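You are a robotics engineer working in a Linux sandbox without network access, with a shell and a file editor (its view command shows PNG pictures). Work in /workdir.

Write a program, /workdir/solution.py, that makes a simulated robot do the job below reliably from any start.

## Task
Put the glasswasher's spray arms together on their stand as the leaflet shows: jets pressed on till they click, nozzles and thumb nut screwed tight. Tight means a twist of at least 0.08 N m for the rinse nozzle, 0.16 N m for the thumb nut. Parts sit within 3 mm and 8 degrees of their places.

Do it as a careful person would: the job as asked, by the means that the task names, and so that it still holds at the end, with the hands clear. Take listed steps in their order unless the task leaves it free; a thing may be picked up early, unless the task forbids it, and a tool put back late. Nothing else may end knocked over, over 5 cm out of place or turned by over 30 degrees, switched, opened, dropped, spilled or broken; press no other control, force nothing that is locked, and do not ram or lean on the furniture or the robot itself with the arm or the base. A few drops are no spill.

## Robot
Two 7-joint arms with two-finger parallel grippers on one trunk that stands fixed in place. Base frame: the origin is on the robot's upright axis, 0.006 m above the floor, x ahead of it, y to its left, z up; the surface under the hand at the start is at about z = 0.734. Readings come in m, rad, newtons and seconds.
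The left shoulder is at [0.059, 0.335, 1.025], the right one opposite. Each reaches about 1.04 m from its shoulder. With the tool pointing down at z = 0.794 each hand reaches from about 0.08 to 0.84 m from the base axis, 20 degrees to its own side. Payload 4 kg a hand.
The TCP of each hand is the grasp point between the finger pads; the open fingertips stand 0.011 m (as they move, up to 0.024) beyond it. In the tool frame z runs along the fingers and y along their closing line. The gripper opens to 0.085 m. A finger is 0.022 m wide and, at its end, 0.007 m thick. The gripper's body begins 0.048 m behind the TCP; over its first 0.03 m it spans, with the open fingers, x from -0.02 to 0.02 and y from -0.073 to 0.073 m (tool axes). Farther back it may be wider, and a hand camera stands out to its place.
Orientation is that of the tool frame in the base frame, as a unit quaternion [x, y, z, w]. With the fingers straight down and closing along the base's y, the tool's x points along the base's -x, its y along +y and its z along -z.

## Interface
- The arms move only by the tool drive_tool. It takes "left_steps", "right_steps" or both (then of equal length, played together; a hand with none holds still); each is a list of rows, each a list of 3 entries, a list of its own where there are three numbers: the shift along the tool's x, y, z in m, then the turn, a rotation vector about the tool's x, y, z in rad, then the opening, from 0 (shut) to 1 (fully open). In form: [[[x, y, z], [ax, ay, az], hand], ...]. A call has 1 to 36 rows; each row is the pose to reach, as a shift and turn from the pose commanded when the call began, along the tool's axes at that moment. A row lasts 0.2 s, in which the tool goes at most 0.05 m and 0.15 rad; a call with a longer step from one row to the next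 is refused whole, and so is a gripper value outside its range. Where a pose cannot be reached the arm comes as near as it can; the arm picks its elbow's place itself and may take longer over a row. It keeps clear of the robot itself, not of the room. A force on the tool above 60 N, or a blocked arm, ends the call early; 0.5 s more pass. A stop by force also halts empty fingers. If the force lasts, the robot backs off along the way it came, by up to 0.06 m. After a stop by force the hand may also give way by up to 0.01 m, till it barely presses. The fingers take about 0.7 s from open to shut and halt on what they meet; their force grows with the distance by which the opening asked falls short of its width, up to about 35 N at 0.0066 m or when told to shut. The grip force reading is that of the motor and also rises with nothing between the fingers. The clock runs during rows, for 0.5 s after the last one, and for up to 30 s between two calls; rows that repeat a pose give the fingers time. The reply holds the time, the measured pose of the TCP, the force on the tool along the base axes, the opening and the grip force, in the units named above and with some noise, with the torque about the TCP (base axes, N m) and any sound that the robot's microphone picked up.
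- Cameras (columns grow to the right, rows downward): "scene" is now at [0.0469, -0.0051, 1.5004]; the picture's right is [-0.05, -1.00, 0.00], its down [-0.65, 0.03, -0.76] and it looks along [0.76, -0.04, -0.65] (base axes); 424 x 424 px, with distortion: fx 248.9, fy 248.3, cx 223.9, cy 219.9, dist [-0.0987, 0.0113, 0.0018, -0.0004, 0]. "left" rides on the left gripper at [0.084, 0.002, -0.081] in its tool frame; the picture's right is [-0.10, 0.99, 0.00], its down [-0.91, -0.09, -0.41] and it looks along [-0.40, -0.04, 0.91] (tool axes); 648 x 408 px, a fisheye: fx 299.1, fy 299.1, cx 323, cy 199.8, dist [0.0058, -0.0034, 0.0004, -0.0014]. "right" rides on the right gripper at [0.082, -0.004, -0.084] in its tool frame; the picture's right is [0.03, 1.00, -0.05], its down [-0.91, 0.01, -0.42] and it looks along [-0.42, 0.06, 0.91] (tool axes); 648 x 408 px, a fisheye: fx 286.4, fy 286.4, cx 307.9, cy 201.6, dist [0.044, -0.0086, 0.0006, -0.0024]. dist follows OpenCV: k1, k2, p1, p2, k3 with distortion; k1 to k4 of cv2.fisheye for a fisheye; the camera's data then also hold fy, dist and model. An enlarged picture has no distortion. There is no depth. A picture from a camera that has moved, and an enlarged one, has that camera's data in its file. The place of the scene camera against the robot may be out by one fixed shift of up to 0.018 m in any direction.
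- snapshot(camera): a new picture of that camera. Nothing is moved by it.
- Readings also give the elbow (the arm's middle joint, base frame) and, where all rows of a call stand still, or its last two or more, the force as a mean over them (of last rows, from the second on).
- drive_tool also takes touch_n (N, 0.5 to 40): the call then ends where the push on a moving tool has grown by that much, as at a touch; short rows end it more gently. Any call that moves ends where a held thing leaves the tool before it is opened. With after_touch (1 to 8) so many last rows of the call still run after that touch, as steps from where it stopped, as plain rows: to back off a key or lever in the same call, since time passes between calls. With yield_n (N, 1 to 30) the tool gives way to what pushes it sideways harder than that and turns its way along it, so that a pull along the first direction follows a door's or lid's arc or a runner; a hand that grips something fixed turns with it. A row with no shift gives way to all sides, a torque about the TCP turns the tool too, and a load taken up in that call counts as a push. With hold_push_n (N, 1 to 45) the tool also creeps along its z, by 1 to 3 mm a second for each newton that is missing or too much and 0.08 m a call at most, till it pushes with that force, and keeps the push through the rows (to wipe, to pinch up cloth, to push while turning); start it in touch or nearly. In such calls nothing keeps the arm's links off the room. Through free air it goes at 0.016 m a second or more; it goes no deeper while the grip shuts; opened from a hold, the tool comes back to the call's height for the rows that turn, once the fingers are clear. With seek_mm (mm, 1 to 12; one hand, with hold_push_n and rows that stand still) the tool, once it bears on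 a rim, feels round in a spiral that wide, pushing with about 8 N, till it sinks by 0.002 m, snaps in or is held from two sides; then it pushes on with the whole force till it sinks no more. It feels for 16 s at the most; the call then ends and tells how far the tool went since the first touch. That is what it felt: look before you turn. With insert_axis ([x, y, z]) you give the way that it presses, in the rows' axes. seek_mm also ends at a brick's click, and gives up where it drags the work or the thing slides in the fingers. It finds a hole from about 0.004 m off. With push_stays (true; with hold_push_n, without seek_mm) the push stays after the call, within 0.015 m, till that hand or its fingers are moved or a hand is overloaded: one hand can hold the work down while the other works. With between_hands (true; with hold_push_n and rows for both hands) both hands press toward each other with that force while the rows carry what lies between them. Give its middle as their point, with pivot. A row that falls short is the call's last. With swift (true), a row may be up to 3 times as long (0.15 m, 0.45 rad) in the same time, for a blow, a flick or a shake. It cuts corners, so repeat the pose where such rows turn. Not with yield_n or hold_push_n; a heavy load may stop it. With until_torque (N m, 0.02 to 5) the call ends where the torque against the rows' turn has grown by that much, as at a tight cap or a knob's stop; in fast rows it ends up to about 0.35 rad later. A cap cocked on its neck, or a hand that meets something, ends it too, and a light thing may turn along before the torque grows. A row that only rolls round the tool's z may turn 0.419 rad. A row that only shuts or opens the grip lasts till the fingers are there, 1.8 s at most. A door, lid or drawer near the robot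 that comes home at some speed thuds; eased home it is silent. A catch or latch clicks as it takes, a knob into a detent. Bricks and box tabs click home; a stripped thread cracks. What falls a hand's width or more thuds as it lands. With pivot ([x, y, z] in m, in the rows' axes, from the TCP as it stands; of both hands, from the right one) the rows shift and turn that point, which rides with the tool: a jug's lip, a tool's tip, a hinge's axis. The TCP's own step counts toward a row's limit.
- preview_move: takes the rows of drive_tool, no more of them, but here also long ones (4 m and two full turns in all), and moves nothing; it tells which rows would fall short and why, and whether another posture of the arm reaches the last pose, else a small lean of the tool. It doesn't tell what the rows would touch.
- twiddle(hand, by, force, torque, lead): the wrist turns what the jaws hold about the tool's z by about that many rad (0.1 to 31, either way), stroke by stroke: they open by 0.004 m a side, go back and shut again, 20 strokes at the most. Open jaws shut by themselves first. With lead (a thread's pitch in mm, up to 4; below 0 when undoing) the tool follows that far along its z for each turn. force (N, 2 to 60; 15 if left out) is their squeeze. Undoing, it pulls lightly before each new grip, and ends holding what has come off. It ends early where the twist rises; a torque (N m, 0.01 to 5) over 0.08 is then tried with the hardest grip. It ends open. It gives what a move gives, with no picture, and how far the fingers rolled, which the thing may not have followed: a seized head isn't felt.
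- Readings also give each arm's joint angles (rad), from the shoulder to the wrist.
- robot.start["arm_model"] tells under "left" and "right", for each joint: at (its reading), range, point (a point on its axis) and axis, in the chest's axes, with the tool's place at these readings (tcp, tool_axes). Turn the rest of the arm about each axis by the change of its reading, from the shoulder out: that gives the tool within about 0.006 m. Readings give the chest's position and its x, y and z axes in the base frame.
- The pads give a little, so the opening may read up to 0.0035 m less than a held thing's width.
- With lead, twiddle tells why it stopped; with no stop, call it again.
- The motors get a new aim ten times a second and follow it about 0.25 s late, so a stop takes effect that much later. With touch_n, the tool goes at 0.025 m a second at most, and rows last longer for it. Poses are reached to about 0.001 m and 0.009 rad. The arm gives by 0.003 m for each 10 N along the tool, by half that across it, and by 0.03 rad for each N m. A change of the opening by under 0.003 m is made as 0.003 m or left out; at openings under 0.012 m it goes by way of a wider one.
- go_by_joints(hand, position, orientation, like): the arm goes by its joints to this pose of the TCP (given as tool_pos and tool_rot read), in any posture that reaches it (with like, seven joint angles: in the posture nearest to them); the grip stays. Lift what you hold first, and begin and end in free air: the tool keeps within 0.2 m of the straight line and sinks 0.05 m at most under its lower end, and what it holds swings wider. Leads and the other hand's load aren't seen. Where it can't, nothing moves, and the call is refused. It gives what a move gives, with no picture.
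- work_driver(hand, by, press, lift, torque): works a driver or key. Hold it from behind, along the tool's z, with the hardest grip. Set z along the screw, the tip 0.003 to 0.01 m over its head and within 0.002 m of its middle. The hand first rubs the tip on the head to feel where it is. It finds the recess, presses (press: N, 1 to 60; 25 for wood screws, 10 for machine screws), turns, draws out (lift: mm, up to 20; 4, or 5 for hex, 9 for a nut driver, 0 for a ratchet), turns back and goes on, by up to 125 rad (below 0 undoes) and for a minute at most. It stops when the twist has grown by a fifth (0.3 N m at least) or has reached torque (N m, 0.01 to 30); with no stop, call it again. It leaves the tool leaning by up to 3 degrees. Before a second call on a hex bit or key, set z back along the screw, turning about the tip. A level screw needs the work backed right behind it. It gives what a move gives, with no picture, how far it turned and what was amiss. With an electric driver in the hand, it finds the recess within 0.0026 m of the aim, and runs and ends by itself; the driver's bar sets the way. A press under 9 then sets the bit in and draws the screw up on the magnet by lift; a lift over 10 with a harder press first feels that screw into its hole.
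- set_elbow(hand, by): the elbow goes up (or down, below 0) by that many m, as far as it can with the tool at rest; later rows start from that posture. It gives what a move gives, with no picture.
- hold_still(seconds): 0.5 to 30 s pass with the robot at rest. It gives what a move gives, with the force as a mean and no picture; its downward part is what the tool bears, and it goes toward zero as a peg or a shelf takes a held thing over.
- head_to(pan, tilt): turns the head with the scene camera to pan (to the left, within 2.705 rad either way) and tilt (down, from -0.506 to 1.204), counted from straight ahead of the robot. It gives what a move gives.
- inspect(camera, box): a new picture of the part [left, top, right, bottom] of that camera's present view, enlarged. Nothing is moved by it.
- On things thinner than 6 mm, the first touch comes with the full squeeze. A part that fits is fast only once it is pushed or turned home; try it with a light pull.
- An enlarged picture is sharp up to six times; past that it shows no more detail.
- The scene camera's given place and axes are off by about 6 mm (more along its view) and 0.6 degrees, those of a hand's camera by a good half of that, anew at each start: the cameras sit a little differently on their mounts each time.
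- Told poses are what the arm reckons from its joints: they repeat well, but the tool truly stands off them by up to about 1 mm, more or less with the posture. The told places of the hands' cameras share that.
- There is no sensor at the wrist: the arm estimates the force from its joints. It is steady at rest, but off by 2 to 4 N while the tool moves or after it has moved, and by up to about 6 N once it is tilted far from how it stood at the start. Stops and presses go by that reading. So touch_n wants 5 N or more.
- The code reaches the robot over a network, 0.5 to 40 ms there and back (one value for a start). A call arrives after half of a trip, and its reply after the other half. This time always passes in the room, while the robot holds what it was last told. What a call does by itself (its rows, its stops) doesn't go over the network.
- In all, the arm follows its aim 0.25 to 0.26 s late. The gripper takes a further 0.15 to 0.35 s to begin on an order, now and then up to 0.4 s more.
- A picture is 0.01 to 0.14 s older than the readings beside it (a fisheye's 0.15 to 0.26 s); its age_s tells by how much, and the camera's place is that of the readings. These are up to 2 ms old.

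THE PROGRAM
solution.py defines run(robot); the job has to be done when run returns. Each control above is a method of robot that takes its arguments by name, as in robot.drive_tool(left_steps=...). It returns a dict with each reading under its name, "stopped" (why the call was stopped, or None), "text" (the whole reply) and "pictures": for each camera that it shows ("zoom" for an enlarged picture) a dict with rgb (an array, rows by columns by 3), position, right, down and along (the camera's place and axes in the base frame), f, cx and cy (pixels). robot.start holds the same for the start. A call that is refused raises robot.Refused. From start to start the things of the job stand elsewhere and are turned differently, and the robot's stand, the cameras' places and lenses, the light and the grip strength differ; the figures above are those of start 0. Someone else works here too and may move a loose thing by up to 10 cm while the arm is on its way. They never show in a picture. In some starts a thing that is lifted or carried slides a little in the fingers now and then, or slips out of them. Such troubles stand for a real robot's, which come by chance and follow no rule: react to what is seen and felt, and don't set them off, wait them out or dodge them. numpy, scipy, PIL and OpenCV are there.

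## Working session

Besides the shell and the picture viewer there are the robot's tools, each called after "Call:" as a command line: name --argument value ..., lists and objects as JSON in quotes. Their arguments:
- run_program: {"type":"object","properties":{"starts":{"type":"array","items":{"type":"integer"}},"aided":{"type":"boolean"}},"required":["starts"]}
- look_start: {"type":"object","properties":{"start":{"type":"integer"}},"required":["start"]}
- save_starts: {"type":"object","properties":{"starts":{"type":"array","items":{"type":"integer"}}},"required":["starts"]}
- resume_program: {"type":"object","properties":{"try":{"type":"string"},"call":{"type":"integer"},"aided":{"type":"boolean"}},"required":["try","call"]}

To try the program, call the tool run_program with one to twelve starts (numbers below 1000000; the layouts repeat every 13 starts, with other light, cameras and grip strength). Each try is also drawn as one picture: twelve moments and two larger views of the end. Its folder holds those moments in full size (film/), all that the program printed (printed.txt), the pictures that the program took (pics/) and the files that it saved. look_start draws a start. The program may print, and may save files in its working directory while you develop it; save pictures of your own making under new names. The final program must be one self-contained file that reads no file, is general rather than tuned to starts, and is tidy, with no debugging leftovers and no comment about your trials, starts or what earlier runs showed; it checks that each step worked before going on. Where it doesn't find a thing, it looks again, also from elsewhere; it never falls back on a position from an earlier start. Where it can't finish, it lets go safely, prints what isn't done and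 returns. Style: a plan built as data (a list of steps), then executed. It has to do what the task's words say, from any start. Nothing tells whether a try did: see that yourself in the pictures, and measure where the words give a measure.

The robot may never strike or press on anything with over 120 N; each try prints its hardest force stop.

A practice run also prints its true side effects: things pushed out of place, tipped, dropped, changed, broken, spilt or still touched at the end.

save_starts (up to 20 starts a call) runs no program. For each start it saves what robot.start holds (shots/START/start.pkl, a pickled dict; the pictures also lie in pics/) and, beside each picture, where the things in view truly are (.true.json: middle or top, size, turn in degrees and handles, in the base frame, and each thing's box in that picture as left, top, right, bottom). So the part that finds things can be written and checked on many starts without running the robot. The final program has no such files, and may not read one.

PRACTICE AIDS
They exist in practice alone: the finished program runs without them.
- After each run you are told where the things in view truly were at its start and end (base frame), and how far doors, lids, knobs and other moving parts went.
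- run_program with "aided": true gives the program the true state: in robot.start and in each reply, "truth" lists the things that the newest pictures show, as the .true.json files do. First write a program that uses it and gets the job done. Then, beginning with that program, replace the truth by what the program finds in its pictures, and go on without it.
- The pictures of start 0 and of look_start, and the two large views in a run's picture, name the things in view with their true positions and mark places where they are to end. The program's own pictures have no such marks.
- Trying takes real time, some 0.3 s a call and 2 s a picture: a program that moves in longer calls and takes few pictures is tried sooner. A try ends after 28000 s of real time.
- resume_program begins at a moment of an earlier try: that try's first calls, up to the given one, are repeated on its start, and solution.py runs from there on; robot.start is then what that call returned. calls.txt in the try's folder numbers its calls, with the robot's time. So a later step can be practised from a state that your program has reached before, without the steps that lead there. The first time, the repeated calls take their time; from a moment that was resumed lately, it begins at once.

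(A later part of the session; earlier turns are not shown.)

```bash
cd /workdir && cat src/g_moves.py
```

```text
# ---------------------------------------------------------------- moving about the bench

LEANS = (0.0, 0.15, 0.3, 0.42, 0.54, 0.66, 0.8, 0.92)
TIPPING_LEANS = (-0.7, -0.5, -0.3, 0.0, 0.3, 0.5, 0.7, 0.9, 1.05)
PLAY, SHOULDER_ROOM = 12 * MM, 0.12 * spokes(4)
LONGEST_STROKE, ALONG_THE_ARM = 2.4, 0.95

Grasp = namedtuple('Grasp', 'cost arm part start hold goal', defaults=(None,) * 5)


class Mover:
    """Chooses poses for the hands and takes them there, clear of what is on the bench."""

    def __init__(self, robot):
        self.link, self.bench = Link(robot), Bench()
        self.arms = [Arm(self.link, side) for side in ('right', 'left')]
        self.ahead = float(robot.start['head pan, tilt'][0])

    @property
    def hands(self):
        """The arms whose cameras can be trusted."""
        return [arm for arm in self.arms if arm.calibrated]

    def strain(self, arm, pose):
        """The cost of a pose by reach, wrist twist and how far the hand juts out of the work area."""
        stretch, twist = arm.stretch(pose), abs(arm.twist(pose))
        if not 0.3 < stretch < REACH or twist > 2.0 or pose.R[2, 2] > -0.48:
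            return math.inf
        area = convex(np.vstack(self.bench.trays + [other.shoulder + SHOULDER_ROOM for other in self.arms]))
        jut = max(0.0, -inside(area, pose @ arm.wrist.skin[:, 0]).min())
        if jut > 45 * MM + max(0.0, -inside(area, pose.p)):
            return math.inf
        return (max(0.0, stretch - 0.68, 0.38 - stretch) / 0.04) ** 2 + (twist / 1.3) ** 2 + (jut / 0.03) ** 2

    def crowding(self, arm, pose, body, obstacles):
        """The cost of a pose by how near the hand comes to things, there and on the way down to it."""
        fingers, wrist = ((pose @ shape.skin[:, 0])[:, 2].min() for shape in (body, arm.wrist))
        if min(fingers, wrist - 12 * MM) < self.bench.ground(pose.p)[2] + 1.5 * MM:
            return math.inf
        points = pose.inverse @ obstacles[norm(obstacles - pose.p) < 0.28]
        if body.rise(points, pose.R[2], 1.5 * MM) > 0:
            return math.inf
        return (max(0.0, 9 * MM - body.distance(points)) / (4 * MM)) ** 2

    def cost(self, arm, pose, body, obstacles, headroom):
        cost = max(self.strain(arm, pose), self.strain(arm, pose + headroom * Z))
        return cost + self.crowding(arm, pose, body, obstacles) if math.isfinite(cost) else cost

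    def clear_of(self, pose, body, obstacles, margin):
        """The pose, raised as far as the hand needs to be clear of the obstacles."""
        points = pose.inverse @ obstacles[norm(obstacles - pose.p) < 0.35]
        return pose + body.rise(points, pose.R[2], margin) * Z

    def carry(self, arm, goal):
        """Goes up, across and down to a pose, no higher than what lies between calls for."""
        start, body, obstacles = arm.aim, arm.body(), self.bench.obstacles(arm.held)
        line = [start] + arm.line(start, goal, 15 * MM, 0.08)
        margin = 22 * MM if len(line) > 9 else 9 * MM
        heights = np.array([self.clear_of(pose, body, obstacles, margin).p[2] for pose in line])
        heights = np.minimum(np.maximum.accumulate(heights), np.maximum.accumulate(heights[::-1])[::-1])
        places = np.arange(len(line))
        heights = (heights - 15 * MM * (abs(places[:, None] - places) - 1).clip(min=0)).max(axis=1)
        poses = [start]
        for pose in [pose + (height - pose.p[2]) * Z for pose, height in zip(line, heights)] + [goal]:
            poses += arm.line(poses[-1], arm.within_reach(pose))
        arm.follow_tucked(poses[1:])

    def rise(self, arm):
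        """Takes a hand straight up over all the work."""
        if arm.pose.p[2] < self.bench.overhead - 5 * MM:
            arm.lift(self.bench.overhead - arm.pose.p[2], 25 * MM)

    def travel(self, arm, goal):
        """Takes a hand to a pose, with the other hand out of its way."""
        for other in self.arms:
            if other is not arm:
                self.park(other)
        arm.parked = False
        far = norm((goal.p - arm.pose.p)[:2]) > 0.2 or abs(arm.twist(goal) - arm.twist(arm.pose)) > 0.6
        if not arm.held and (far or not -0.3 < arm.elbow < 0.7):
            self.rise(arm)
            arm.jump(arm.within_reach(goal + max(0.0, self.bench.overhead - goal.p[2]) * Z))
        self.carry(arm, goal)

    def park(self, arm):
        if not arm.parked:
            self.rise(arm)
            point = arm.shoulder + 0.3 * heading(self.ahead)
            goal = Pose(np.r_[point[:2], self.bench.overhead + 0.08], tool_axes(self.ahead))
            if not arm.jump(goal):
                arm.glide(goal)
            arm.parked = True

    def nearest_arm(self, point, arms=None):
        return min(arms or self.hands, key=lambda arm: norm(arm.shoulder - point) - 0.05 * arm.calibrated + 0.03 * arm.parked)

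    def overlook(self, arm, point, height=0.39):
        """Takes a hand's camera high over a point of the bench."""
        point, options = self.bench.floor(point), []
        for lean, aside, back in itertools.product((0.25, 0.4, 0.55, 0.7), (0, -0.3, 0.3), (0, 0.07, -0.07, 0.14, -0.14)):
            yaw = arm.bearing(point) + aside
            axes = tool_axes(yaw, lean)
            eye = point + height * math.cos(lean - 0.25) * Z - (back + height * math.sin(lean - 0.25)) * heading(yaw)
            pose = Pose(eye - axes @ arm.camera.p, axes)
            pose += max(0.0, self.bench.overhead - pose.p[2]) * Z
            options.append((self.strain(arm, pose) + 8 * lean + 60 * abs(back), pose))
        if not cheapest(options):
            raise Trouble(f'the {arm.side} hand cannot get over {point.round(2)}')
        self.travel(arm, cheapest(options)[1])
        arm.open(FULL_GAP)

    def viewpoint(self, arm, pose, point, earlier, slant=0.0):
        """A pose near the given one from which a point shows past the hand, and differently than before."""
        body, obstacles, assembly = arm.body(), self.bench.obstacles(arm.held), self.bench.assembly()
        marks = point + MM * Z + 9 * MM * np.vstack([spokes(8), NO_SHIFT])
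        marks = marks[~assembly.hides(marks, point + Z)]
        options = []
        for shift in grid(0.06, 0.02) * (1 + 2 * slant):
            candidate = self.clear_of(arm.within_reach(pose + shift + 24 * MM * Z) + -6 * MM * Z, body, obstacles, 12 * MM)
            camera = candidate @ arm.camera
            sight = unit(camera.p - point)
            hidden = (body.hides(candidate.inverse @ marks, arm.camera @ (25 * MM * Z)) | assembly.hides(marks, camera.p)).mean()
            cost = 20 * hidden + norm(candidate.p - pose.p) / 0.05 + 0.5 * self.strain(arm, candidate)
            cost += (max(0.0, math.acos(-sight @ camera.R[:, 2]) - 0.4) / 0.05) ** 2
            for view in earlier:
                cost += (max(0.0, 0.3 - norm(sight - unit(view.pose.p - point))) / 0.08) ** 2
            if slant or not earlier:
                cost += ((norm(sight[:2]) - slant) / (0.05 if slant else 0.15)) ** 2
            options.append((cost, candidate))
        if not cheapest(options):
            raise Trouble(f'the {arm.side} hand cannot get a view of {point.round(2)}')
        return cheapest(options)[1]

    def ways_to_look(self, arm, point):
        """The easy poses of a hand, reckoned from a point, in which its camera faces that point."""
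        ways = [tool_axes(arm.bearing(point) + twist, lean)
                for twist, lean in itertools.product((0, 0.5, -0.5, 1, -1, 1.4, -1.4), (0.4, 0.2, 0.55, 0, 0.8, -0.2))
                if lean * abs(math.sin(twist)) < 0.47]
        poses = [Pose(-axes @ (arm.camera @ (0.195 * Z)), axes) for axes in ways]
        return [pose for pose in poses if self.strain(arm, pose + point) < 2.5]

    def calibrate(self, arm, name, top):
        """Looks at the top of one part from many sides to learn how the hand's camera truly sits.

        The first time, this also gives the size of the kit and the height of the table.
        """
        bench = self.bench
        kind = bench.kit[name]
        guess = np.r_[np.zeros(6), top, 1.0]
        doubt = np.r_[[3 * MM] * 3, [0.005] * 3, 0.01, 0.01, (MM, 0.003) if bench.measured else (0.015, 0.06)]
        state, sightings = guess, []

        def misses(values):
            error, found = Pose(values[:3], turn(values[3:6])), [(values - guess) / doubt]
            for camera, seen in sightings:
                miss = (camera @ error).inverse @ values[6:9] - seen * values[9]
                found.append((miss - 0.6 * unit(seen) * (miss @ unit(seen))) / (0.2 * MM))
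            return np.concatenate(found)

        ways = self.ways_to_look(arm, top)
        chosen = [ways[0] @ Pose(back * arm.camera.R[:, 2]) for back in (-0.1, 0.02)]
        for _ in range(6):
            chosen.append(max(ways, key=lambda way: min(np.linalg.norm(way.R - other.R) for other in chosen)))
        for way in chosen[:2] + sorted(chosen[2:], key=lambda way: arm.twist(way + top)):
            top = state[6:9]
            pose = arm.within_reach(way + top)
            if not arm.jump(pose + 50 * MM * Z):
                continue
            arm.glide(pose)
            view = arm.look_at(top, kind.radius + 14 * MM)
            shape = kind.core.at(Pose(-kind.height * state[9] * Z), state[9])
            poses = [Pose(top + share * (view.pose.p - top)) for share in np.linspace(-0.12, 0.12, 11)]
            score, found = search([view], shape, poses, grid(14 * MM, MM), MM, [5 * MM] * 3 + [0] * 3)[0]
            if score < 0.45:
                raise Trouble(f'the {name} is not where it was seen')
            sightings.append((view.pose @ arm.mount_error.inverse, view.pose.inverse @ found.p / state[9]))
            state = least_squares(misses, state, x_scale=doubt, loss='soft_l1').x
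            arm.mount_error = Pose(state[:3], turn(state[3:6]))
        if len(sightings) < 3 or np.percentile(abs(misses(state)), 85) > 4:
            raise Trouble(f'the views of the {arm.side} camera do not agree')
        arm.calibrated = True
        if not bench.measured:
            bench.table += state[8] - kind.height * state[9] - bench.floor(state[6:9])[2]
            bench.size, bench.measured = bench.size * state[9], True
            bench.kit = make_kit(bench.size)

    def holds(self, kind, best_lean):
        """The ways to hold an upright part, as (cost, hold)."""
        across, size, holds = 2 * kind.radius, self.bench.size, []
        for lean in LEANS:
            grips = [(0, 0, 0, 3 * MM, across)]
            if kind.round:
                grips += [(6 + abs(x), x * MM, 0, 3 * MM, across) for x in (-6, -3, 3, 6)]
            else:
                places, width, _ = BAR_GRIPS[kind.name]
                grips += [(25 * abs(skew), 0, skew, 3 * MM, across) for skew in (-0.1, 0.1, -0.2, 0.2)]
                grips += [(3, side * places[0] * size, 0, 3 * MM, width * size) for side in (-1, 1)]
            if kind.height > 21.5 * MM:
                grips.append((2 + 20 * lean ** 2, 0, 0, TRAY_RIM - TRAY_FLOOR + 2 * MM, across))
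            holds += [(cost + ((lean - best_lean) / 0.3) ** 2, Hold(upright(x * X, skew) @ grip_pose(width, lean, low), width))
                      for cost, x, skew, low, width in grips]
        return holds

    def tipping_holds(self, part):
        """The ways to hold a round part so as to tip it, or by its ends if it lies level, as (cost, hold)."""
        kind, rest = part.kind, part.kind.rest(part.tilt)
        grips = [(0, yaw, 2 * kind.radius) for yaw in (0, math.pi)]
        if abs(part.tilt - LYING) < 0.1:
            grips += [(2, yaw, kind.height) for yaw in (-math.pi / 2, math.pi / 2)]
        low = (rest @ (kind.height / 2 * Z))[2] - min(kind.height / 2, kind.radius) + 2 * MM
        return [(cost + (lean / 0.7) ** 2 + (x / 4) ** 2,
                 Hold(rest.inverse @ upright(ORIGIN, yaw) @ (grip_pose(width, lean, low) + x * MM * X), width))
                for (cost, yaw, width), lean, x in itertools.product(grips, TIPPING_LEANS, (-7, -4, 0, 4, 7))]

    def choose_grasp(self, part, holds, goals, headroom):
        """The cheapest way to take a part, in one of the holds, to one of the goals, given as (cost, pose)."""
        obstacles, goals, best = self.bench.obstacles(part), ranked(goals), Grasp(math.inf)
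        for (awkward, hold), arm in itertools.product(ranked(holds), self.hands):
            effort = awkward + 10 * norm(part.pose.p - arm.shoulder)
            body = arm.body(hold.width + PLAY)
            start = effort < best.cost and cheapest(
                (effort + self.cost(arm, pose @ hold.pose, body, obstacles, 50 * MM), pose) for pose in part.likenesses())
            for extra, goal in goals if start else []:
                if start[0] + extra >= best.cost:
                    break
                cost = start[0] + extra + self.cost(arm, goal @ hold.pose, body, obstacles, headroom)
                if cost < best.cost and all(arm.posture(pose @ hold.pose) is not None for pose in (start[1], goal)):
                    best = Grasp(cost, arm, part, start[1], hold, goal)
        return best

    def choose_stance(self, part, hold_at, gap, turns):
        """The hand and grip for working on a fitted part that needs so many turns.

        Returns the arm, its pose reckoned from the part's top, and how far it can swing clockwise from there.
        """
        obstacles, home, options = self.bench.obstacles(part), self.bench.point(part.seat, part.seat.z), []
        for arm, lean in itertools.product(self.hands, LEANS):
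            body, yaws = arm.body(gap), arm.bearing(home) + np.linspace(-1.5, 1.5, 31)
            costs = np.array([self.cost(arm, upright(home, yaw) @ hold_at(lean), body, obstacles, 35 * MM)
                              for yaw in yaws])
            if turns and part.seat.x:
                costs[abs(wrap(yaws - part.parent.pose.yaw, math.pi)) > ALONG_THE_ARM] = math.inf
            effort = 3 * lean + 0.3 * arm.parked
            for last, first in itertools.combinations(range(len(yaws)), 2):
                swing = min(yaws[first] - yaws[last], LONGEST_STROKE)
                options.append((effort + costs[last:first + 1].mean() + 3 * turns / swing, arm, lean, yaws[first], swing))
        if not cheapest(options):
            raise Trouble(f'no hand can get at the {part.kind.name}')
        _, arm, lean, yaw, swing = cheapest(options)
        return arm, upright(-part.kind.height * Z, yaw) @ hold_at(lean), swing

    def close_in(self, arm, pose):
        """Lowers the open fingers round something."""
        height = arm.aim.p[2] - pose.p[2]
        arm.follow(arm.line(arm.aim, pose + height * Z) + [pose + (height - 4 * MM) * Z])
        if arm.feel(pose, 8, 3 * MM) and norm(arm.pose.p - pose.p) > 2 * MM:
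            raise Trouble('the fingers met something on their way down')

    def pick(self, grasp):
        """Takes up a loose part."""
        _, arm, part, part.pose, hold, _ = grasp
        kind = part.kind
        self.travel(arm, part.pose @ hold.pose + (np.ptp((part.pose @ kind.core.edges[:, 0])[:, 2]) + 14 * MM) * Z)
        arm.open(max(hold.width, 2 * kind.radius) + PLAY)
        self.bench.check_loose(part, arm.look_at(part.middle, kind.radius * (1 if kind.round else 2) + 14 * MM))
        arm.open(hold.width + PLAY)
        self.close_in(arm, part.pose @ hold.pose)
        part.came_from = part.pose
        arm.shut_on(hold.width)
        part.attach(arm)
        part.local += -(part.local @ hold.pose.p)[1] * Y
        arm.held, arm.held_width = part, hold.width
        arm.lift(20 * MM, 7 * MM)

    def let_go(self, arm, parent=None, pose=None):
        part, arm.held = arm.held, None
        part.attach(parent, pose)
        arm.open(arm.held_width + PLAY)

    def set_down(self, arm, pose):
        """Puts the held part down on the bench at about a pose."""
        part = arm.held
        tool = pose @ part.local.inverse
        self.travel(arm, tool + 25 * MM * Z)
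        arm.feel(tool + -2 * MM * Z, 6)
        self.let_go(arm)
        arm.lift(45 * MM, 10 * MM)

    def shove(self, thing, grips, width, shift, angle):
        """Grips a thing of the assembly, slides it by a shift and swings it by an angle round the spindle.

        grips: frames on the thing, on the line between the fingers at the height of their lowest corner.
        """
        bench = self.bench

        def moved(pose, share):
            return pose.turned(share * angle * Z, bench.stand.pose.p) + share * shift

        moving = [other for other in bench.things if other.rides_on(bench.stand if norm(shift) else thing)]
        everything, resting = bench.obstacles(), bench.obstacles(*moving)
        options = []
        for arm in self.hands:
            body = arm.body(width + PLAY)
            for grip, lean in itertools.product(grips, LEANS):
                hold = grip @ grip_pose(width, lean, 0)
                pose = thing.pose @ hold
                cost = self.cost(arm, pose, body, everything, 60 * MM) + (lean / 0.5) ** 2 + 0.5 * arm.parked
                for share in (0.33, 0.67, 1):
                    cost += self.cost(arm, moved(pose, share), body, resting, 60 * MM) / 3 if math.isfinite(cost) else 0
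                options.append((cost, arm, hold, grip))
        if not cheapest(options):
            raise Trouble(f'no hand can get hold of the {thing.kind.name}')
        _, arm, hold, grip = cheapest(options)
        arm.open(width + PLAY)
        over = self.clear_of(thing.pose @ hold + 45 * MM * Z, arm.body(0), everything, 15 * MM)
        self.travel(arm, arm.within_reach(over))
        expected = thing.pose @ grip.p
        bench.track([arm.look(bench.assembly().skin[:, 0])])
        if norm(thing.pose @ grip.p - expected) > 8 * MM:
            raise Trouble(f'the {thing.kind.name} has moved')
        level = upright(thing.pose @ grip.p, (thing.pose @ grip).yaw) @ grip.inverse @ hold
        self.close_in(arm, level)
        arm.shut_on(width)
        start, count = arm.aim, 4 + int(norm(shift) / (4 * MM) + abs(angle) / 0.05)
        arm.drive([moved(start, i / count) for i in range(1, count + 1)])
        arm.drive([arm.aim.toward(arm.pose, 0.8)])
        carried = bench.stand if norm(shift) else thing
        carried.pose = moved(carried.pose, 1)
        arm.open(width + PLAY)
        arm.lift(over.p[2] - level.p[2], 10 * MM)
        return arm
```

```bash
cd /workdir && cat src/h_job.py
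```

```text
# ---------------------------------------------------------------- the steps of the job

ARM_SAG, EASY_REACH, HARDEST_PUSH, ROUGHLY = 0.062, 0.82, 36, 0.1


class Job(Mover):
    """The things that the plan's steps do. Each checks its result and may be called again."""

    def find_trays(self):
        """Finds the trays roughly with the head's camera, before and after the arms draw back."""
        pictures = [self.link.call('snapshot', camera='scene')['pictures']['scene']]
        for arm in self.arms:
            self.park(arm)
        pan, tilt = self.link.robot.start['head pan, tilt']
        for aside in (0, -0.4, 0.4):
            if aside:
                self.link.call('head_to', pan=float(pan + aside), tilt=float(tilt))
                self.link.call('hold_still', seconds=0.5)
            pictures.append(self.link.call('snapshot', camera='scene')['pictures']['scene'])
            views = [View(picture, camera_pose(picture)) for picture in pictures]
            outlines = tray_outlines(views, self.bench.table, 0.4 * heading(self.ahead), 0.75)
            self.bench.trays = [outline for outline in outlines if norm(outline.mean(axis=0)[:2]) < 1.0][:2]
            if len(self.bench.trays) == 2:
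                return
        raise Trouble('two trays are not to be seen')

    def outline_tray(self, arm, index):
        """Takes a hand over a tray and measures the tray from there; returns its middle."""
        bench = self.bench
        middle = bench.trays[index].mean(axis=0)
        self.overlook(arm, middle)
        outlines = tray_outlines([arm.look()], bench.table + TRAY_RIM, middle, 0.3)
        if not outlines or norm(outlines[0].mean(axis=0) - middle) > 0.15:
            raise Trouble('a tray is not where it was seen')
        bench.trays[index] = outlines[0]
        return bench.floor(outlines[0].mean(axis=0))

    def calibrate_cameras(self):
        bench = self.bench
        for index in range(len(bench.trays)):
            arm = self.nearest_arm(bench.trays[index].mean(axis=0), self.arms)
            if arm.calibrated:
                continue
            middle, between = self.outline_tray(arm, index), np.mean(bench.trays, axis=(0, 1))
            view, options = arm.look_at(middle, 0.19), []
            for scale, name in itertools.product([1] if bench.measured else [0.92, 1, 1.08], ('bush', 'wash arm', 'sleeve', 'jet')):
                kind = make_kit(bench.size * scale)[name]
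                for score, pose in bench.candidates([view], kind.core, kind.core, kind.colour, middle, 0.15, 2):
                    top = pose @ (kind.height * Z)
                    sights = [way.R @ arm.camera.R[:, 2] for way in self.ways_to_look(arm, top)]
                    if score > 0.4 and sights:
                        worth = 4 * norm(np.std(sights, axis=0)) + 40 * min(kind.radius / scale, 16 * MM) + score
                        options.append((norm(top - between) - worth, name, top))
            if not options:
                raise Trouble('no part is to be seen on a tray')
            self.calibrate(arm, *cheapest(options)[1:])

    def take_stock(self, arm, centre, half):
        """Looks for missing parts in a square of the bench, and more closely at whatever may be one."""
        bench = self.bench
        if not bench.missing():
            return
        view = arm.look_at(centre, half)
        glimpses = bench.glimpses(view, centre, half)
        while glimpses:
            first = glimpses.pop(0)
            if first.kind not in bench.missing() or bench.taken(first.middle):
                continue
            if first.kind.round:
                alike = [first] + [other for other in glimpses if other.kind.round and norm(other.middle - first.middle) < 12 * MM]
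                glimpses = [other for other in glimpses if other not in alike]
                kinds = [kind for kind in bench.missing() if any(other.kind is kind for other in alike)]
                score, part = bench.identify(arm.look_at(first.middle, 40 * MM), kinds, first.middle)
            else:
                score, part = bench.make_out_arm(view, first)
            if score > (KNOWN if part.kind.round else SEEN) and not bench.taken(part.middle):
                bench.loose.append(part)

    def survey_trays(self):
        trays = self.bench.trays
        for index in sorted(range(len(trays)), key=lambda i: self.nearest_arm(trays[i].mean(axis=0)).parked):
            arm = self.nearest_arm(trays[index].mean(axis=0))
            self.take_stock(arm, self.outline_tray(arm, index), 0.19)

    def find_parts(self):
        """Looks over the trays and the stand, and then round them from other sides, till every part is found."""
        bench, hand = self.bench, min(self.hands, key=lambda arm: arm.parked).pose.p
        middles = [bench.floor(tray.mean(axis=0)) for tray in bench.trays] + [bench.stand.pose.p]
        asides = [ORIGIN] + [0.08 * heading(self.ahead + angle) for angle in (1.8, -1.8)]
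        for aside, middle in itertools.product(asides, sorted(middles, key=lambda point: norm(point - hand))):
            if bench.missing():
                arm = self.nearest_arm(middle + aside)
                self.overlook(arm, middle + aside)
                for shift in grid(0.14, 0.14)[::2] if aside.any() else NO_SHIFT:
                    self.take_stock(arm, middle + shift, 0.19)
        if bench.missing():
            raise Trouble('not found: ' + ', '.join(kind.name for kind in bench.missing()))

    def find_stand(self):
        between = np.mean(self.bench.trays, axis=(0, 1))
        for shift in (0, -0.08, 0.08):
            point = between + shift * heading(self.ahead)
            arm = self.nearest_arm(point)
            self.overlook(arm, point)
            if self.bench.find_stand([arm.look_at(point, 0.19)], point, 0.15):
                return
        raise Trouble('the stand is not to be seen')

    def review(self, arm=None):
        """Looks at the whole assembly from above."""
        point = self.bench.stand.pose.p
        arm = arm or self.nearest_arm(point)
        self.overlook(arm, point, 0.35)
        self.bench.track([arm.look_at(point, 0.17)])

    def shortfall(self, pose):
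        """How far the farthest peg or stud would be out of easy reach, with the stand at a pose."""
        seats = pose @ (np.vstack([np.outer(PEGS, X), np.outer(STUDS, Y)]) * self.bench.size)
        distances = [norm((seats - arm.shoulder)[:, :2]) for arm in self.hands]
        return float(np.min(distances, axis=0).max()) - EASY_REACH

    def elbow_room(self, pose):
        """How far the stand's plate would be from the trays, and the wash arm from the loose parts."""
        bench = self.bench
        plate = pose @ (grid(1, 1) * PLATE * bench.size)
        blade = pose @ np.outer(np.linspace(-130, 130, 14), bench.size * X)
        parts = np.vstack([part.points for part in bench.loose if part.kind.round] + [np.full((1, 3), 9.0)])[::3]
        return (-max(inside(tray, corner) for tray in bench.trays for corner in plate),
                norm((parts[:, None] - blade)[..., :2]).min())

    def slide_stand(self, shift):
        bench = self.bench
        if 'wash arm' in bench.fitted:
            arm = self.shove_arm(bench.fitted['wash arm'], shift, 0)
        else:
            grips = [upright(50 * MM * Z, yaw) @ Pose(10 * MM * X) for yaw in np.arange(0, 2 * math.pi, 0.3)]
            arm = self.shove(bench.stand, grips, 2 * bench.stand.kind.radius, shift, 0)
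        self.review(arm)

    def shove_arm(self, part, shift, angle):
        places, width, low = BAR_GRIPS[part.kind.name]
        size = self.bench.size
        grips = [upright(np.array([side * x, 0, low]) * size, yaw)
                 for x in (places if angle else places[:1]) for side in (-1, 1) for yaw in (0, math.pi)]
        return self.shove(part, grips, width * size, shift, angle)

    def keep_stand_near(self):
        """Slides the stand nearer if it has been moved out of reach."""
        bench = self.bench
        pose, table = bench.stand.pose, convex(np.vstack(bench.trays))
        if self.shortfall(pose) < 30 * MM:
            return
        least, options = min(8 * MM, self.elbow_room(pose)[0] - MM), []
        for shift in grid(0.12, 0.01):
            plate, blade = self.elbow_room(pose + shift)
            if min(plate, self.elbow_room(pose + shift / 2)[0]) > least:
                lacks = np.array([2 * self.shortfall(pose + shift), 4 * (55 * MM - inside(table, pose.p + shift)),
                                  25 * MM - plate, 50 * MM - blade])
                options.append((norm(shift) + 2 * lacks.clip(min=0).sum(), shift))
        if norm(cheapest(options)[1]) > 15 * MM:
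            self.slide_stand(cheapest(options)[1])

    def true_up(self, tolerance=0.05):
        """Swings the spray arms to the directions that the leaflet shows."""
        bench = self.bench
        for _ in range(7):
            arms = [part for part in bench.fitted.values() if part.seat and not part.kind.round]
            angles = [wrap(bench.stand.pose.yaw + part.seat.yaw - part.pose.yaw, math.pi) for part in arms]
            if max(map(abs, angles), default=0) < tolerance:
                return
            worst = int(np.argmax(np.abs(angles)))
            self.review(self.shove_arm(arms[worst], ORIGIN, np.clip(angles[worst], -0.8, 0.8)))
        raise Trouble('the spray arms do not stay as the leaflet shows')

    def set_right(self, parts):
        """Takes one of the parts to a free spot and stands it up, or lays it so that it can be stood up next."""
        bench, grasps = self.bench, []
        for part in parts:
            goals = []
            for room, spot in bench.free_spots(part):
                arm = self.nearest_arm(spot)
                cost, outward = norm(spot - part.pose.p) / 0.15 + (50 * MM / room) ** 2, arm.bearing(spot)
                ready = outward + math.pi * (norm((spot - arm.shoulder)[:2]) > 0.58)
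                ways = [(30 * tilt ** 2, outward + yaw, tilt) for yaw in np.arange(8) * math.pi / 4 for tilt in (0, 0.2, 0.37)]
                ways += [(40 + 30 * tilt ** 2, ready, LYING + tilt) for tilt in (0, 0.2, 0.37)]
                goals += [(cost + extra, upright(spot, yaw) @ part.kind.rest(tilt)) for extra, yaw, tilt in ways]
            grasps.append(self.choose_grasp(part, self.tipping_holds(part), goals, 30 * MM))
        grasp = cheapest(grasps)
        if not grasp:
            raise Trouble('no hand can get at the part')
        self.pick(grasp)
        self.set_down(grasp.arm, grasp.goal)
        bench.loose.remove(grasp.part)

    def fetch(self, seat):
        """Takes up a part for a seat. Returns the arm and the part's heading on the stand."""
        bench, kind = self.bench, self.bench.kit[seat.kind]
        self.keep_stand_near()
        home, low_on_spindle = bench.point(seat, seat.z), seat.on == 'stand' and seat.z < 100
        goals = [(150 * drop + (0 if kind.round or step % 12 == 0 else 8 + abs(wrap(step, 12))),
                  upright(home + drop * Z, bench.stand.pose.yaw + seat.yaw + step * math.pi / 12))
                 for step in range(24) for drop in ((0, 20 * MM, 35 * MM) if low_on_spindle else (0,))]
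        holds = self.holds(kind, 0.5 if seat.z < 50 and low_on_spindle else 0.15)
        headroom = (seat.tip - seat.z) * bench.size + 20 * MM
        for _ in range(5):
            self.find_parts()
            parts = [part for part in bench.loose if part.kind is kind]
            grasp = cheapest(self.choose_grasp(part, holds, goals, headroom) for part in parts if part.tilt < 0.3)
            if grasp:
                self.pick(grasp)
                return grasp.arm, grasp.goal.yaw - bench.stand.pose.yaw
            self.set_right(parts if kind.round else [])
        raise Trouble(f'no hand can take a {seat.kind} to its place')

    def study(self, arm, where, pose_at):
        """Takes two pictures of a point of the assembly, from about where the hand is to work on it."""
        bench, part, views = self.bench, arm.held, []
        for wide in (True, False):
            point = where()
            self.travel(arm, self.viewpoint(arm, pose_at(point), point, views))
            marks = bench.assembly().skin[:, 0] if wide else point + 30 * MM * spokes(8)
            if part:
                view = arm.look(np.vstack([marks, part.middle + (part.kind.radius + 12 * MM) * spokes(8)]))
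                bench.check_held(part, view)
                views.append(view.behind(part.kind.shape.at(part.pose)))
            else:
                views.append(arm.look(marks))
            bench.track(views)
        return views

    def sag(self, seat, tip):
        """How the tip of a peg or stud will shift when its arm, which is loose on the spindle, is pressed down."""
        if not seat.x:
            return ORIGIN
        arm, size = self.bench.fitted[seat.on], self.bench.size
        drop = max(0.0, tip[2] - arm.pose.p[2] - (seat.tip - ARM_SAG * abs(seat.x)) * size)
        return drop * ((seat.tip * size - arm.kind.height / 2) / (seat.x * size) * heading(arm.pose.yaw) - Z)

    def offer(self, arm, seat, yaw, aside):
        """Lines the held part up over its seat and lowers it as far as the hand has room to; tells whether it went on."""
        bench, part, parent = self.bench, arm.held, self.bench.fitted[seat.on]
        length = (seat.tip - seat.z) * bench.size

        def pose_at(point):
            return upright(point, bench.stand.pose.yaw + yaw) @ part.local.inverse

        views = self.study(arm, lambda: bench.point(seat, seat.tip), pose_at)
        tip = bench.sight(parent, bench.point(seat, seat.tip), views)
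        yielded = tip + self.sag(seat, tip) + aside * heading(arm.bearing(tip))
        mouth = pose_at(np.r_[yielded[:2], tip[2]])
        self.carry(arm, mouth + 12 * MM * Z)
        arm.glide(mouth + 6 * MM * Z)
        arm.glide(mouth + 3 * MM * Z)
        if parent is bench.stand:
            hand = finger_shape(arm.gap + PLAY) + arm.wrist
            arm.feel(self.clear_of(mouth + (MM - length) * Z, hand, bench.obstacles(part), 1.5 * MM))
        else:
            arm.feel(pose_at(yielded - (length + 8 * MM) * Z))
        if yielded[2] - part.pose.p[2] > seat.engaged * bench.size:
            return True
        arm.lift(mouth.p[2] + 10 * MM - arm.pose.p[2], 4 * MM)
        return False

    def lower_on(self, arm, seat, yaw):
        """Puts the held part on its seat. If it slips out right over the seat, it may well be on."""
        try:
            if not any(self.offer(arm, seat, yaw, aside) for aside in (0, 0.7 * MM, -0.7 * MM)):
                raise Trouble(f'the {seat.kind} does not go on')
        except Trouble:
            if not arm.empty or norm((arm.held.pose.p - self.bench.point(seat, seat.tip))[:2]) > 12 * MM:
                raise

    def leave(self, arm, seat):
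        """Lets go of a part on its seat and looks whether it sits there."""
        bench, part, parent = self.bench, arm.held, self.bench.fitted[seat.on]
        place = np.array([seat.x, 0, seat.z + seat.thread]) * bench.size
        self.let_go(arm, parent, parent.pose @ upright(place, part.pose.yaw - parent.pose.yaw))
        bench.loose.remove(part)
        bench.fitted[seat.name], part.seat = part, seat
        self.draw_off(arm, part)
        self.see_seated(arm, part)

    def draw_off(self, arm, part):
        """Takes the open fingers straight up off a fitted part."""
        top = max(self.bench.point(part.seat, part.seat.tip)[2], part.pose.p[2] + part.kind.height)
        arm.lift(max(5 * MM, top + 34 * MM - arm.pose.p[2]), 10 * MM)

    def see_seated(self, arm, part):
        """Notes whether a part has gone down to its seat or to the start of its thread, and else where it stuck."""
        seat, size = part.seat, self.bench.size
        height = self.check_seat(arm, seat, seat.thread * size + 3 * MM)
        part.seated = part.fast or height < seat.thread * size + 3 * MM
        part.local.p[2] = seat.z * size + (seat.thread * size if part.seated else height)

    def ease_down(self, part):
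        """Takes hold again of a round part that has stuck over its seat, and lowers it."""
        seat, width = part.seat, 2 * part.kind.radius
        arm, hold, _ = self.choose_stance(part, lambda lean: grip_pose(width, lean, 4 * MM), width + PLAY, 0)
        self.close_in(arm, hold + self.stand_over(arm, part, hold, width + PLAY))
        arm.shut_on(width)
        arm.feel(hold + self.bench.point(seat, seat.z) + part.kind.height * Z)
        arm.open(width + PLAY)
        self.draw_off(arm, part)
        self.see_seated(arm, part)

    def check_seat(self, arm, seat, limit):
        """How far a part stands over its seat, from as many views as it takes to see it under the limit."""
        bench, part = self.bench, self.bench.fitted[seat.name]
        views, heights = [], []
        arm.open(FULL_GAP)
        for slant in (0.45, 0.5, 0.55):
            self.travel(arm, self.viewpoint(arm, arm.aim, part.pose @ (part.kind.height * Z), views, slant))
            views.append(arm.look(bench.assembly().skin[:, 0]))
            bench.track(views)
            heights += bench.heights_on(seat, views)
            if heights and heights[-1] < limit:
                break
        if heights:
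            return heights[-1]
        if not part.fast:
            del bench.fitted[seat.name]
        raise Trouble(f'the {part.kind.name} is not to be seen on its seat')

    def put_on(self, seat):
        """Puts a part on the spindle, or loosely on its thread."""
        fitted = self.bench.fitted
        if seat.name not in fitted:
            arm, yaw = self.fetch(seat)
            self.lower_on(arm, seat, yaw)
            self.leave(arm, seat)
        elif not fitted[seat.name].seated:
            self.see_seated(self.nearest_arm(self.bench.stand.pose.p), fitted[seat.name])
        part = fitted[seat.name]
        if not part.seated and part.kind.round:
            self.ease_down(part)
        if not part.seated:
            raise Trouble(f'the {part.kind.name} has not gone down to its seat')
        self.true_up(ROUGHLY)

    def press(self, arm, clicks):
        """Pushes down harder and harder till a click is heard, then eases off; tells whether it came."""
        start, unloaded = arm.pose, arm.reading('contact_force')[2]
        for depth in np.arange(3, 45, 3) * MM:
            push, sunk = arm.reading('contact_force')[2] - unloaded, start.p[2] - arm.pose.p[2]
            if self.link.clicks > clicks or push > HARDEST_PUSH or sunk > 12 * MM:
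                break
            arm.drive([start + (1.5 * MM - depth) * Z, start + -depth * Z])
        arm.drive(arm.line(arm.aim, start + -2 * MM * Z, 3 * MM))
        return self.link.clicks > clicks

    def click_on(self, seat):
        """Presses a jet on to its peg till it clicks: in the grip, or else with the shut fingertips."""
        bench = self.bench
        if seat.name not in bench.fitted:
            arm, yaw = self.fetch(seat)
            clicks = self.link.clicks
            self.lower_on(arm, seat, yaw)
            arm.held.fast = not arm.empty and self.press(arm, clicks)
            self.leave(arm, seat)
        jet = bench.fitted[seat.name]
        if not jet.fast:
            arm, hold, _ = self.choose_stance(jet, lambda lean: push_pose(lean, jet.kind.height + 4 * MM), 0, 0)
            top = self.stand_over(arm, jet, hold, 0)
            clicks = self.link.clicks
            arm.feel(hold + (top - 22 * MM * Z))
            jet.fast = self.press(arm, clicks)
            arm.lift(30 * MM, 5 * MM)
            self.check_seat(arm, seat, 3 * MM)
            if not jet.fast:
                raise Trouble('the jet does not click')
        self.true_up(ROUGHLY)

    def stand_over(self, arm, part, hold, gap):
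        """Takes a hand over a fitted part; returns the middle of the part's top."""
        top = part.kind.height * Z
        arm.open(FULL_GAP / 2)
        views = self.study(arm, lambda: part.pose @ top, lambda point: hold + point)
        seen = self.bench.sight(part, part.pose @ top, views)
        arm.open(gap)
        self.carry(arm, hold + (seen + top + 2 * MM * Z))
        return seen

    def stroke(self, arm, part, start, axis, swing, sink):
        """Turns a part clockwise in a light grip, which slips when it is home, and swings back open."""
        width, shares = 2 * part.kind.radius, np.linspace(0, 1, math.ceil(swing / 0.13) + 1)
        arm.opening = width - 4 * MM
        arm.follow([start.turned(-share * swing * Z, axis) + -share * sink * Z for share in shares])
        if arm.reading('gripper_force') < 6:
            raise Trouble(f'the {part.kind.name} is not between the fingers')
        arm.opening = width + 9 * MM
        arm.follow([arm.aim] + [start.turned(-share * swing * Z, axis) + -sink * Z for share in shares[-2::-1]])

    def try_twist(self, arm, part, axis, swing):
        """Turns a part a little in the hardest grip; returns the torque that it withstood.

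        On a spray arm, which turns freely, the torque also shows as a sideways force.
        """
        start, width = arm.aim, 2 * part.kind.radius
        to_middle = [start.turned(-angle * Z, axis) for angle in np.arange(0, swing / 2, 0.13)]
        arm.follow(to_middle)
        arm.shut_on(width)
        arm.drive([to_middle[-1].turned(-angle * Z, axis) for angle in (0.08, 0.16, 0.24)])
        wound = arm.load
        arm.open(width + 9 * MM)
        force, torque = wound - arm.load
        arm.follow(to_middle[::-1])
        if part.seat.x:
            torque = (torque + np.cross(force, axis - self.bench.stand.pose.p)) / 2
        return torque[2]

    def screw_tight(self, seat):
        """Turns a nozzle or the nut down its thread till it withstands well over the torque asked for."""
        self.put_on(seat)
        bench, part = self.bench, self.bench.fitted[seat.name]
        if part.fast:
            return
        home, gap = np.array([seat.x, 0, seat.z]) * bench.size, 2 * part.kind.radius + PLAY
        travel, lead = max(0.0, part.local.p[2] - home[2]), seat.pitch * bench.size
        arm, hold, swing = self.choose_stance(part, lambda lean: grip_pose(gap - PLAY, lean, 4 * MM), gap, travel / lead + 1)
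        top = self.stand_over(arm, part, hold, gap)
        self.close_in(arm, hold + top)
        sink, tight = lead * swing / (2 * math.pi), False
        for sunk in np.arange(0, travel + 2.5 * lead, sink):
            self.stroke(arm, part, hold + (top - min(sunk, travel) * Z), top, swing, np.clip(travel - sunk, 0, sink))
            if sunk + sink > travel + 0.2 * lead and self.try_twist(arm, part, top, swing) > 1.7 * seat.torque:
                tight = True
                break
        arm.lift(travel + part.kind.height + 12 * MM, 8 * MM)
        part.local = upright(home)
        height = self.check_seat(arm, seat, 2 * MM)
        part.fast = tight and height < 3 * MM
        if not part.fast:
            part.local += height * Z
            raise Trouble(f'the {part.kind.name} is not screwed home')
        self.true_up(ROUGHLY)

    def free_hands(self):
        """Puts back what a hand holds, and takes it up over the work."""
        for arm in self.arms:
            if not arm.empty:
                self.set_down(arm, arm.held.came_from)
            if arm.held in self.bench.loose:
                self.bench.loose.remove(arm.held)
            arm.held = None
            arm.open(max(arm.opening, arm.gap + PLAY / 2))
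            self.rise(arm)

    def withdraw(self):
        self.free_hands()
        for arm in self.arms:
            self.park(arm)

    def recover(self):
        """Frees the hands after a trouble; whatever may have shifted is looked at anew."""
        bench, hands = self.bench, [arm.pose.p for arm in self.arms if not arm.parked]
        self.free_hands()
        bench.loose = [part for part in bench.loose if all(norm((part.pose.p - hand)[:2]) > 0.13 for hand in hands)]
        if bench.fitted:
            self.review()
```

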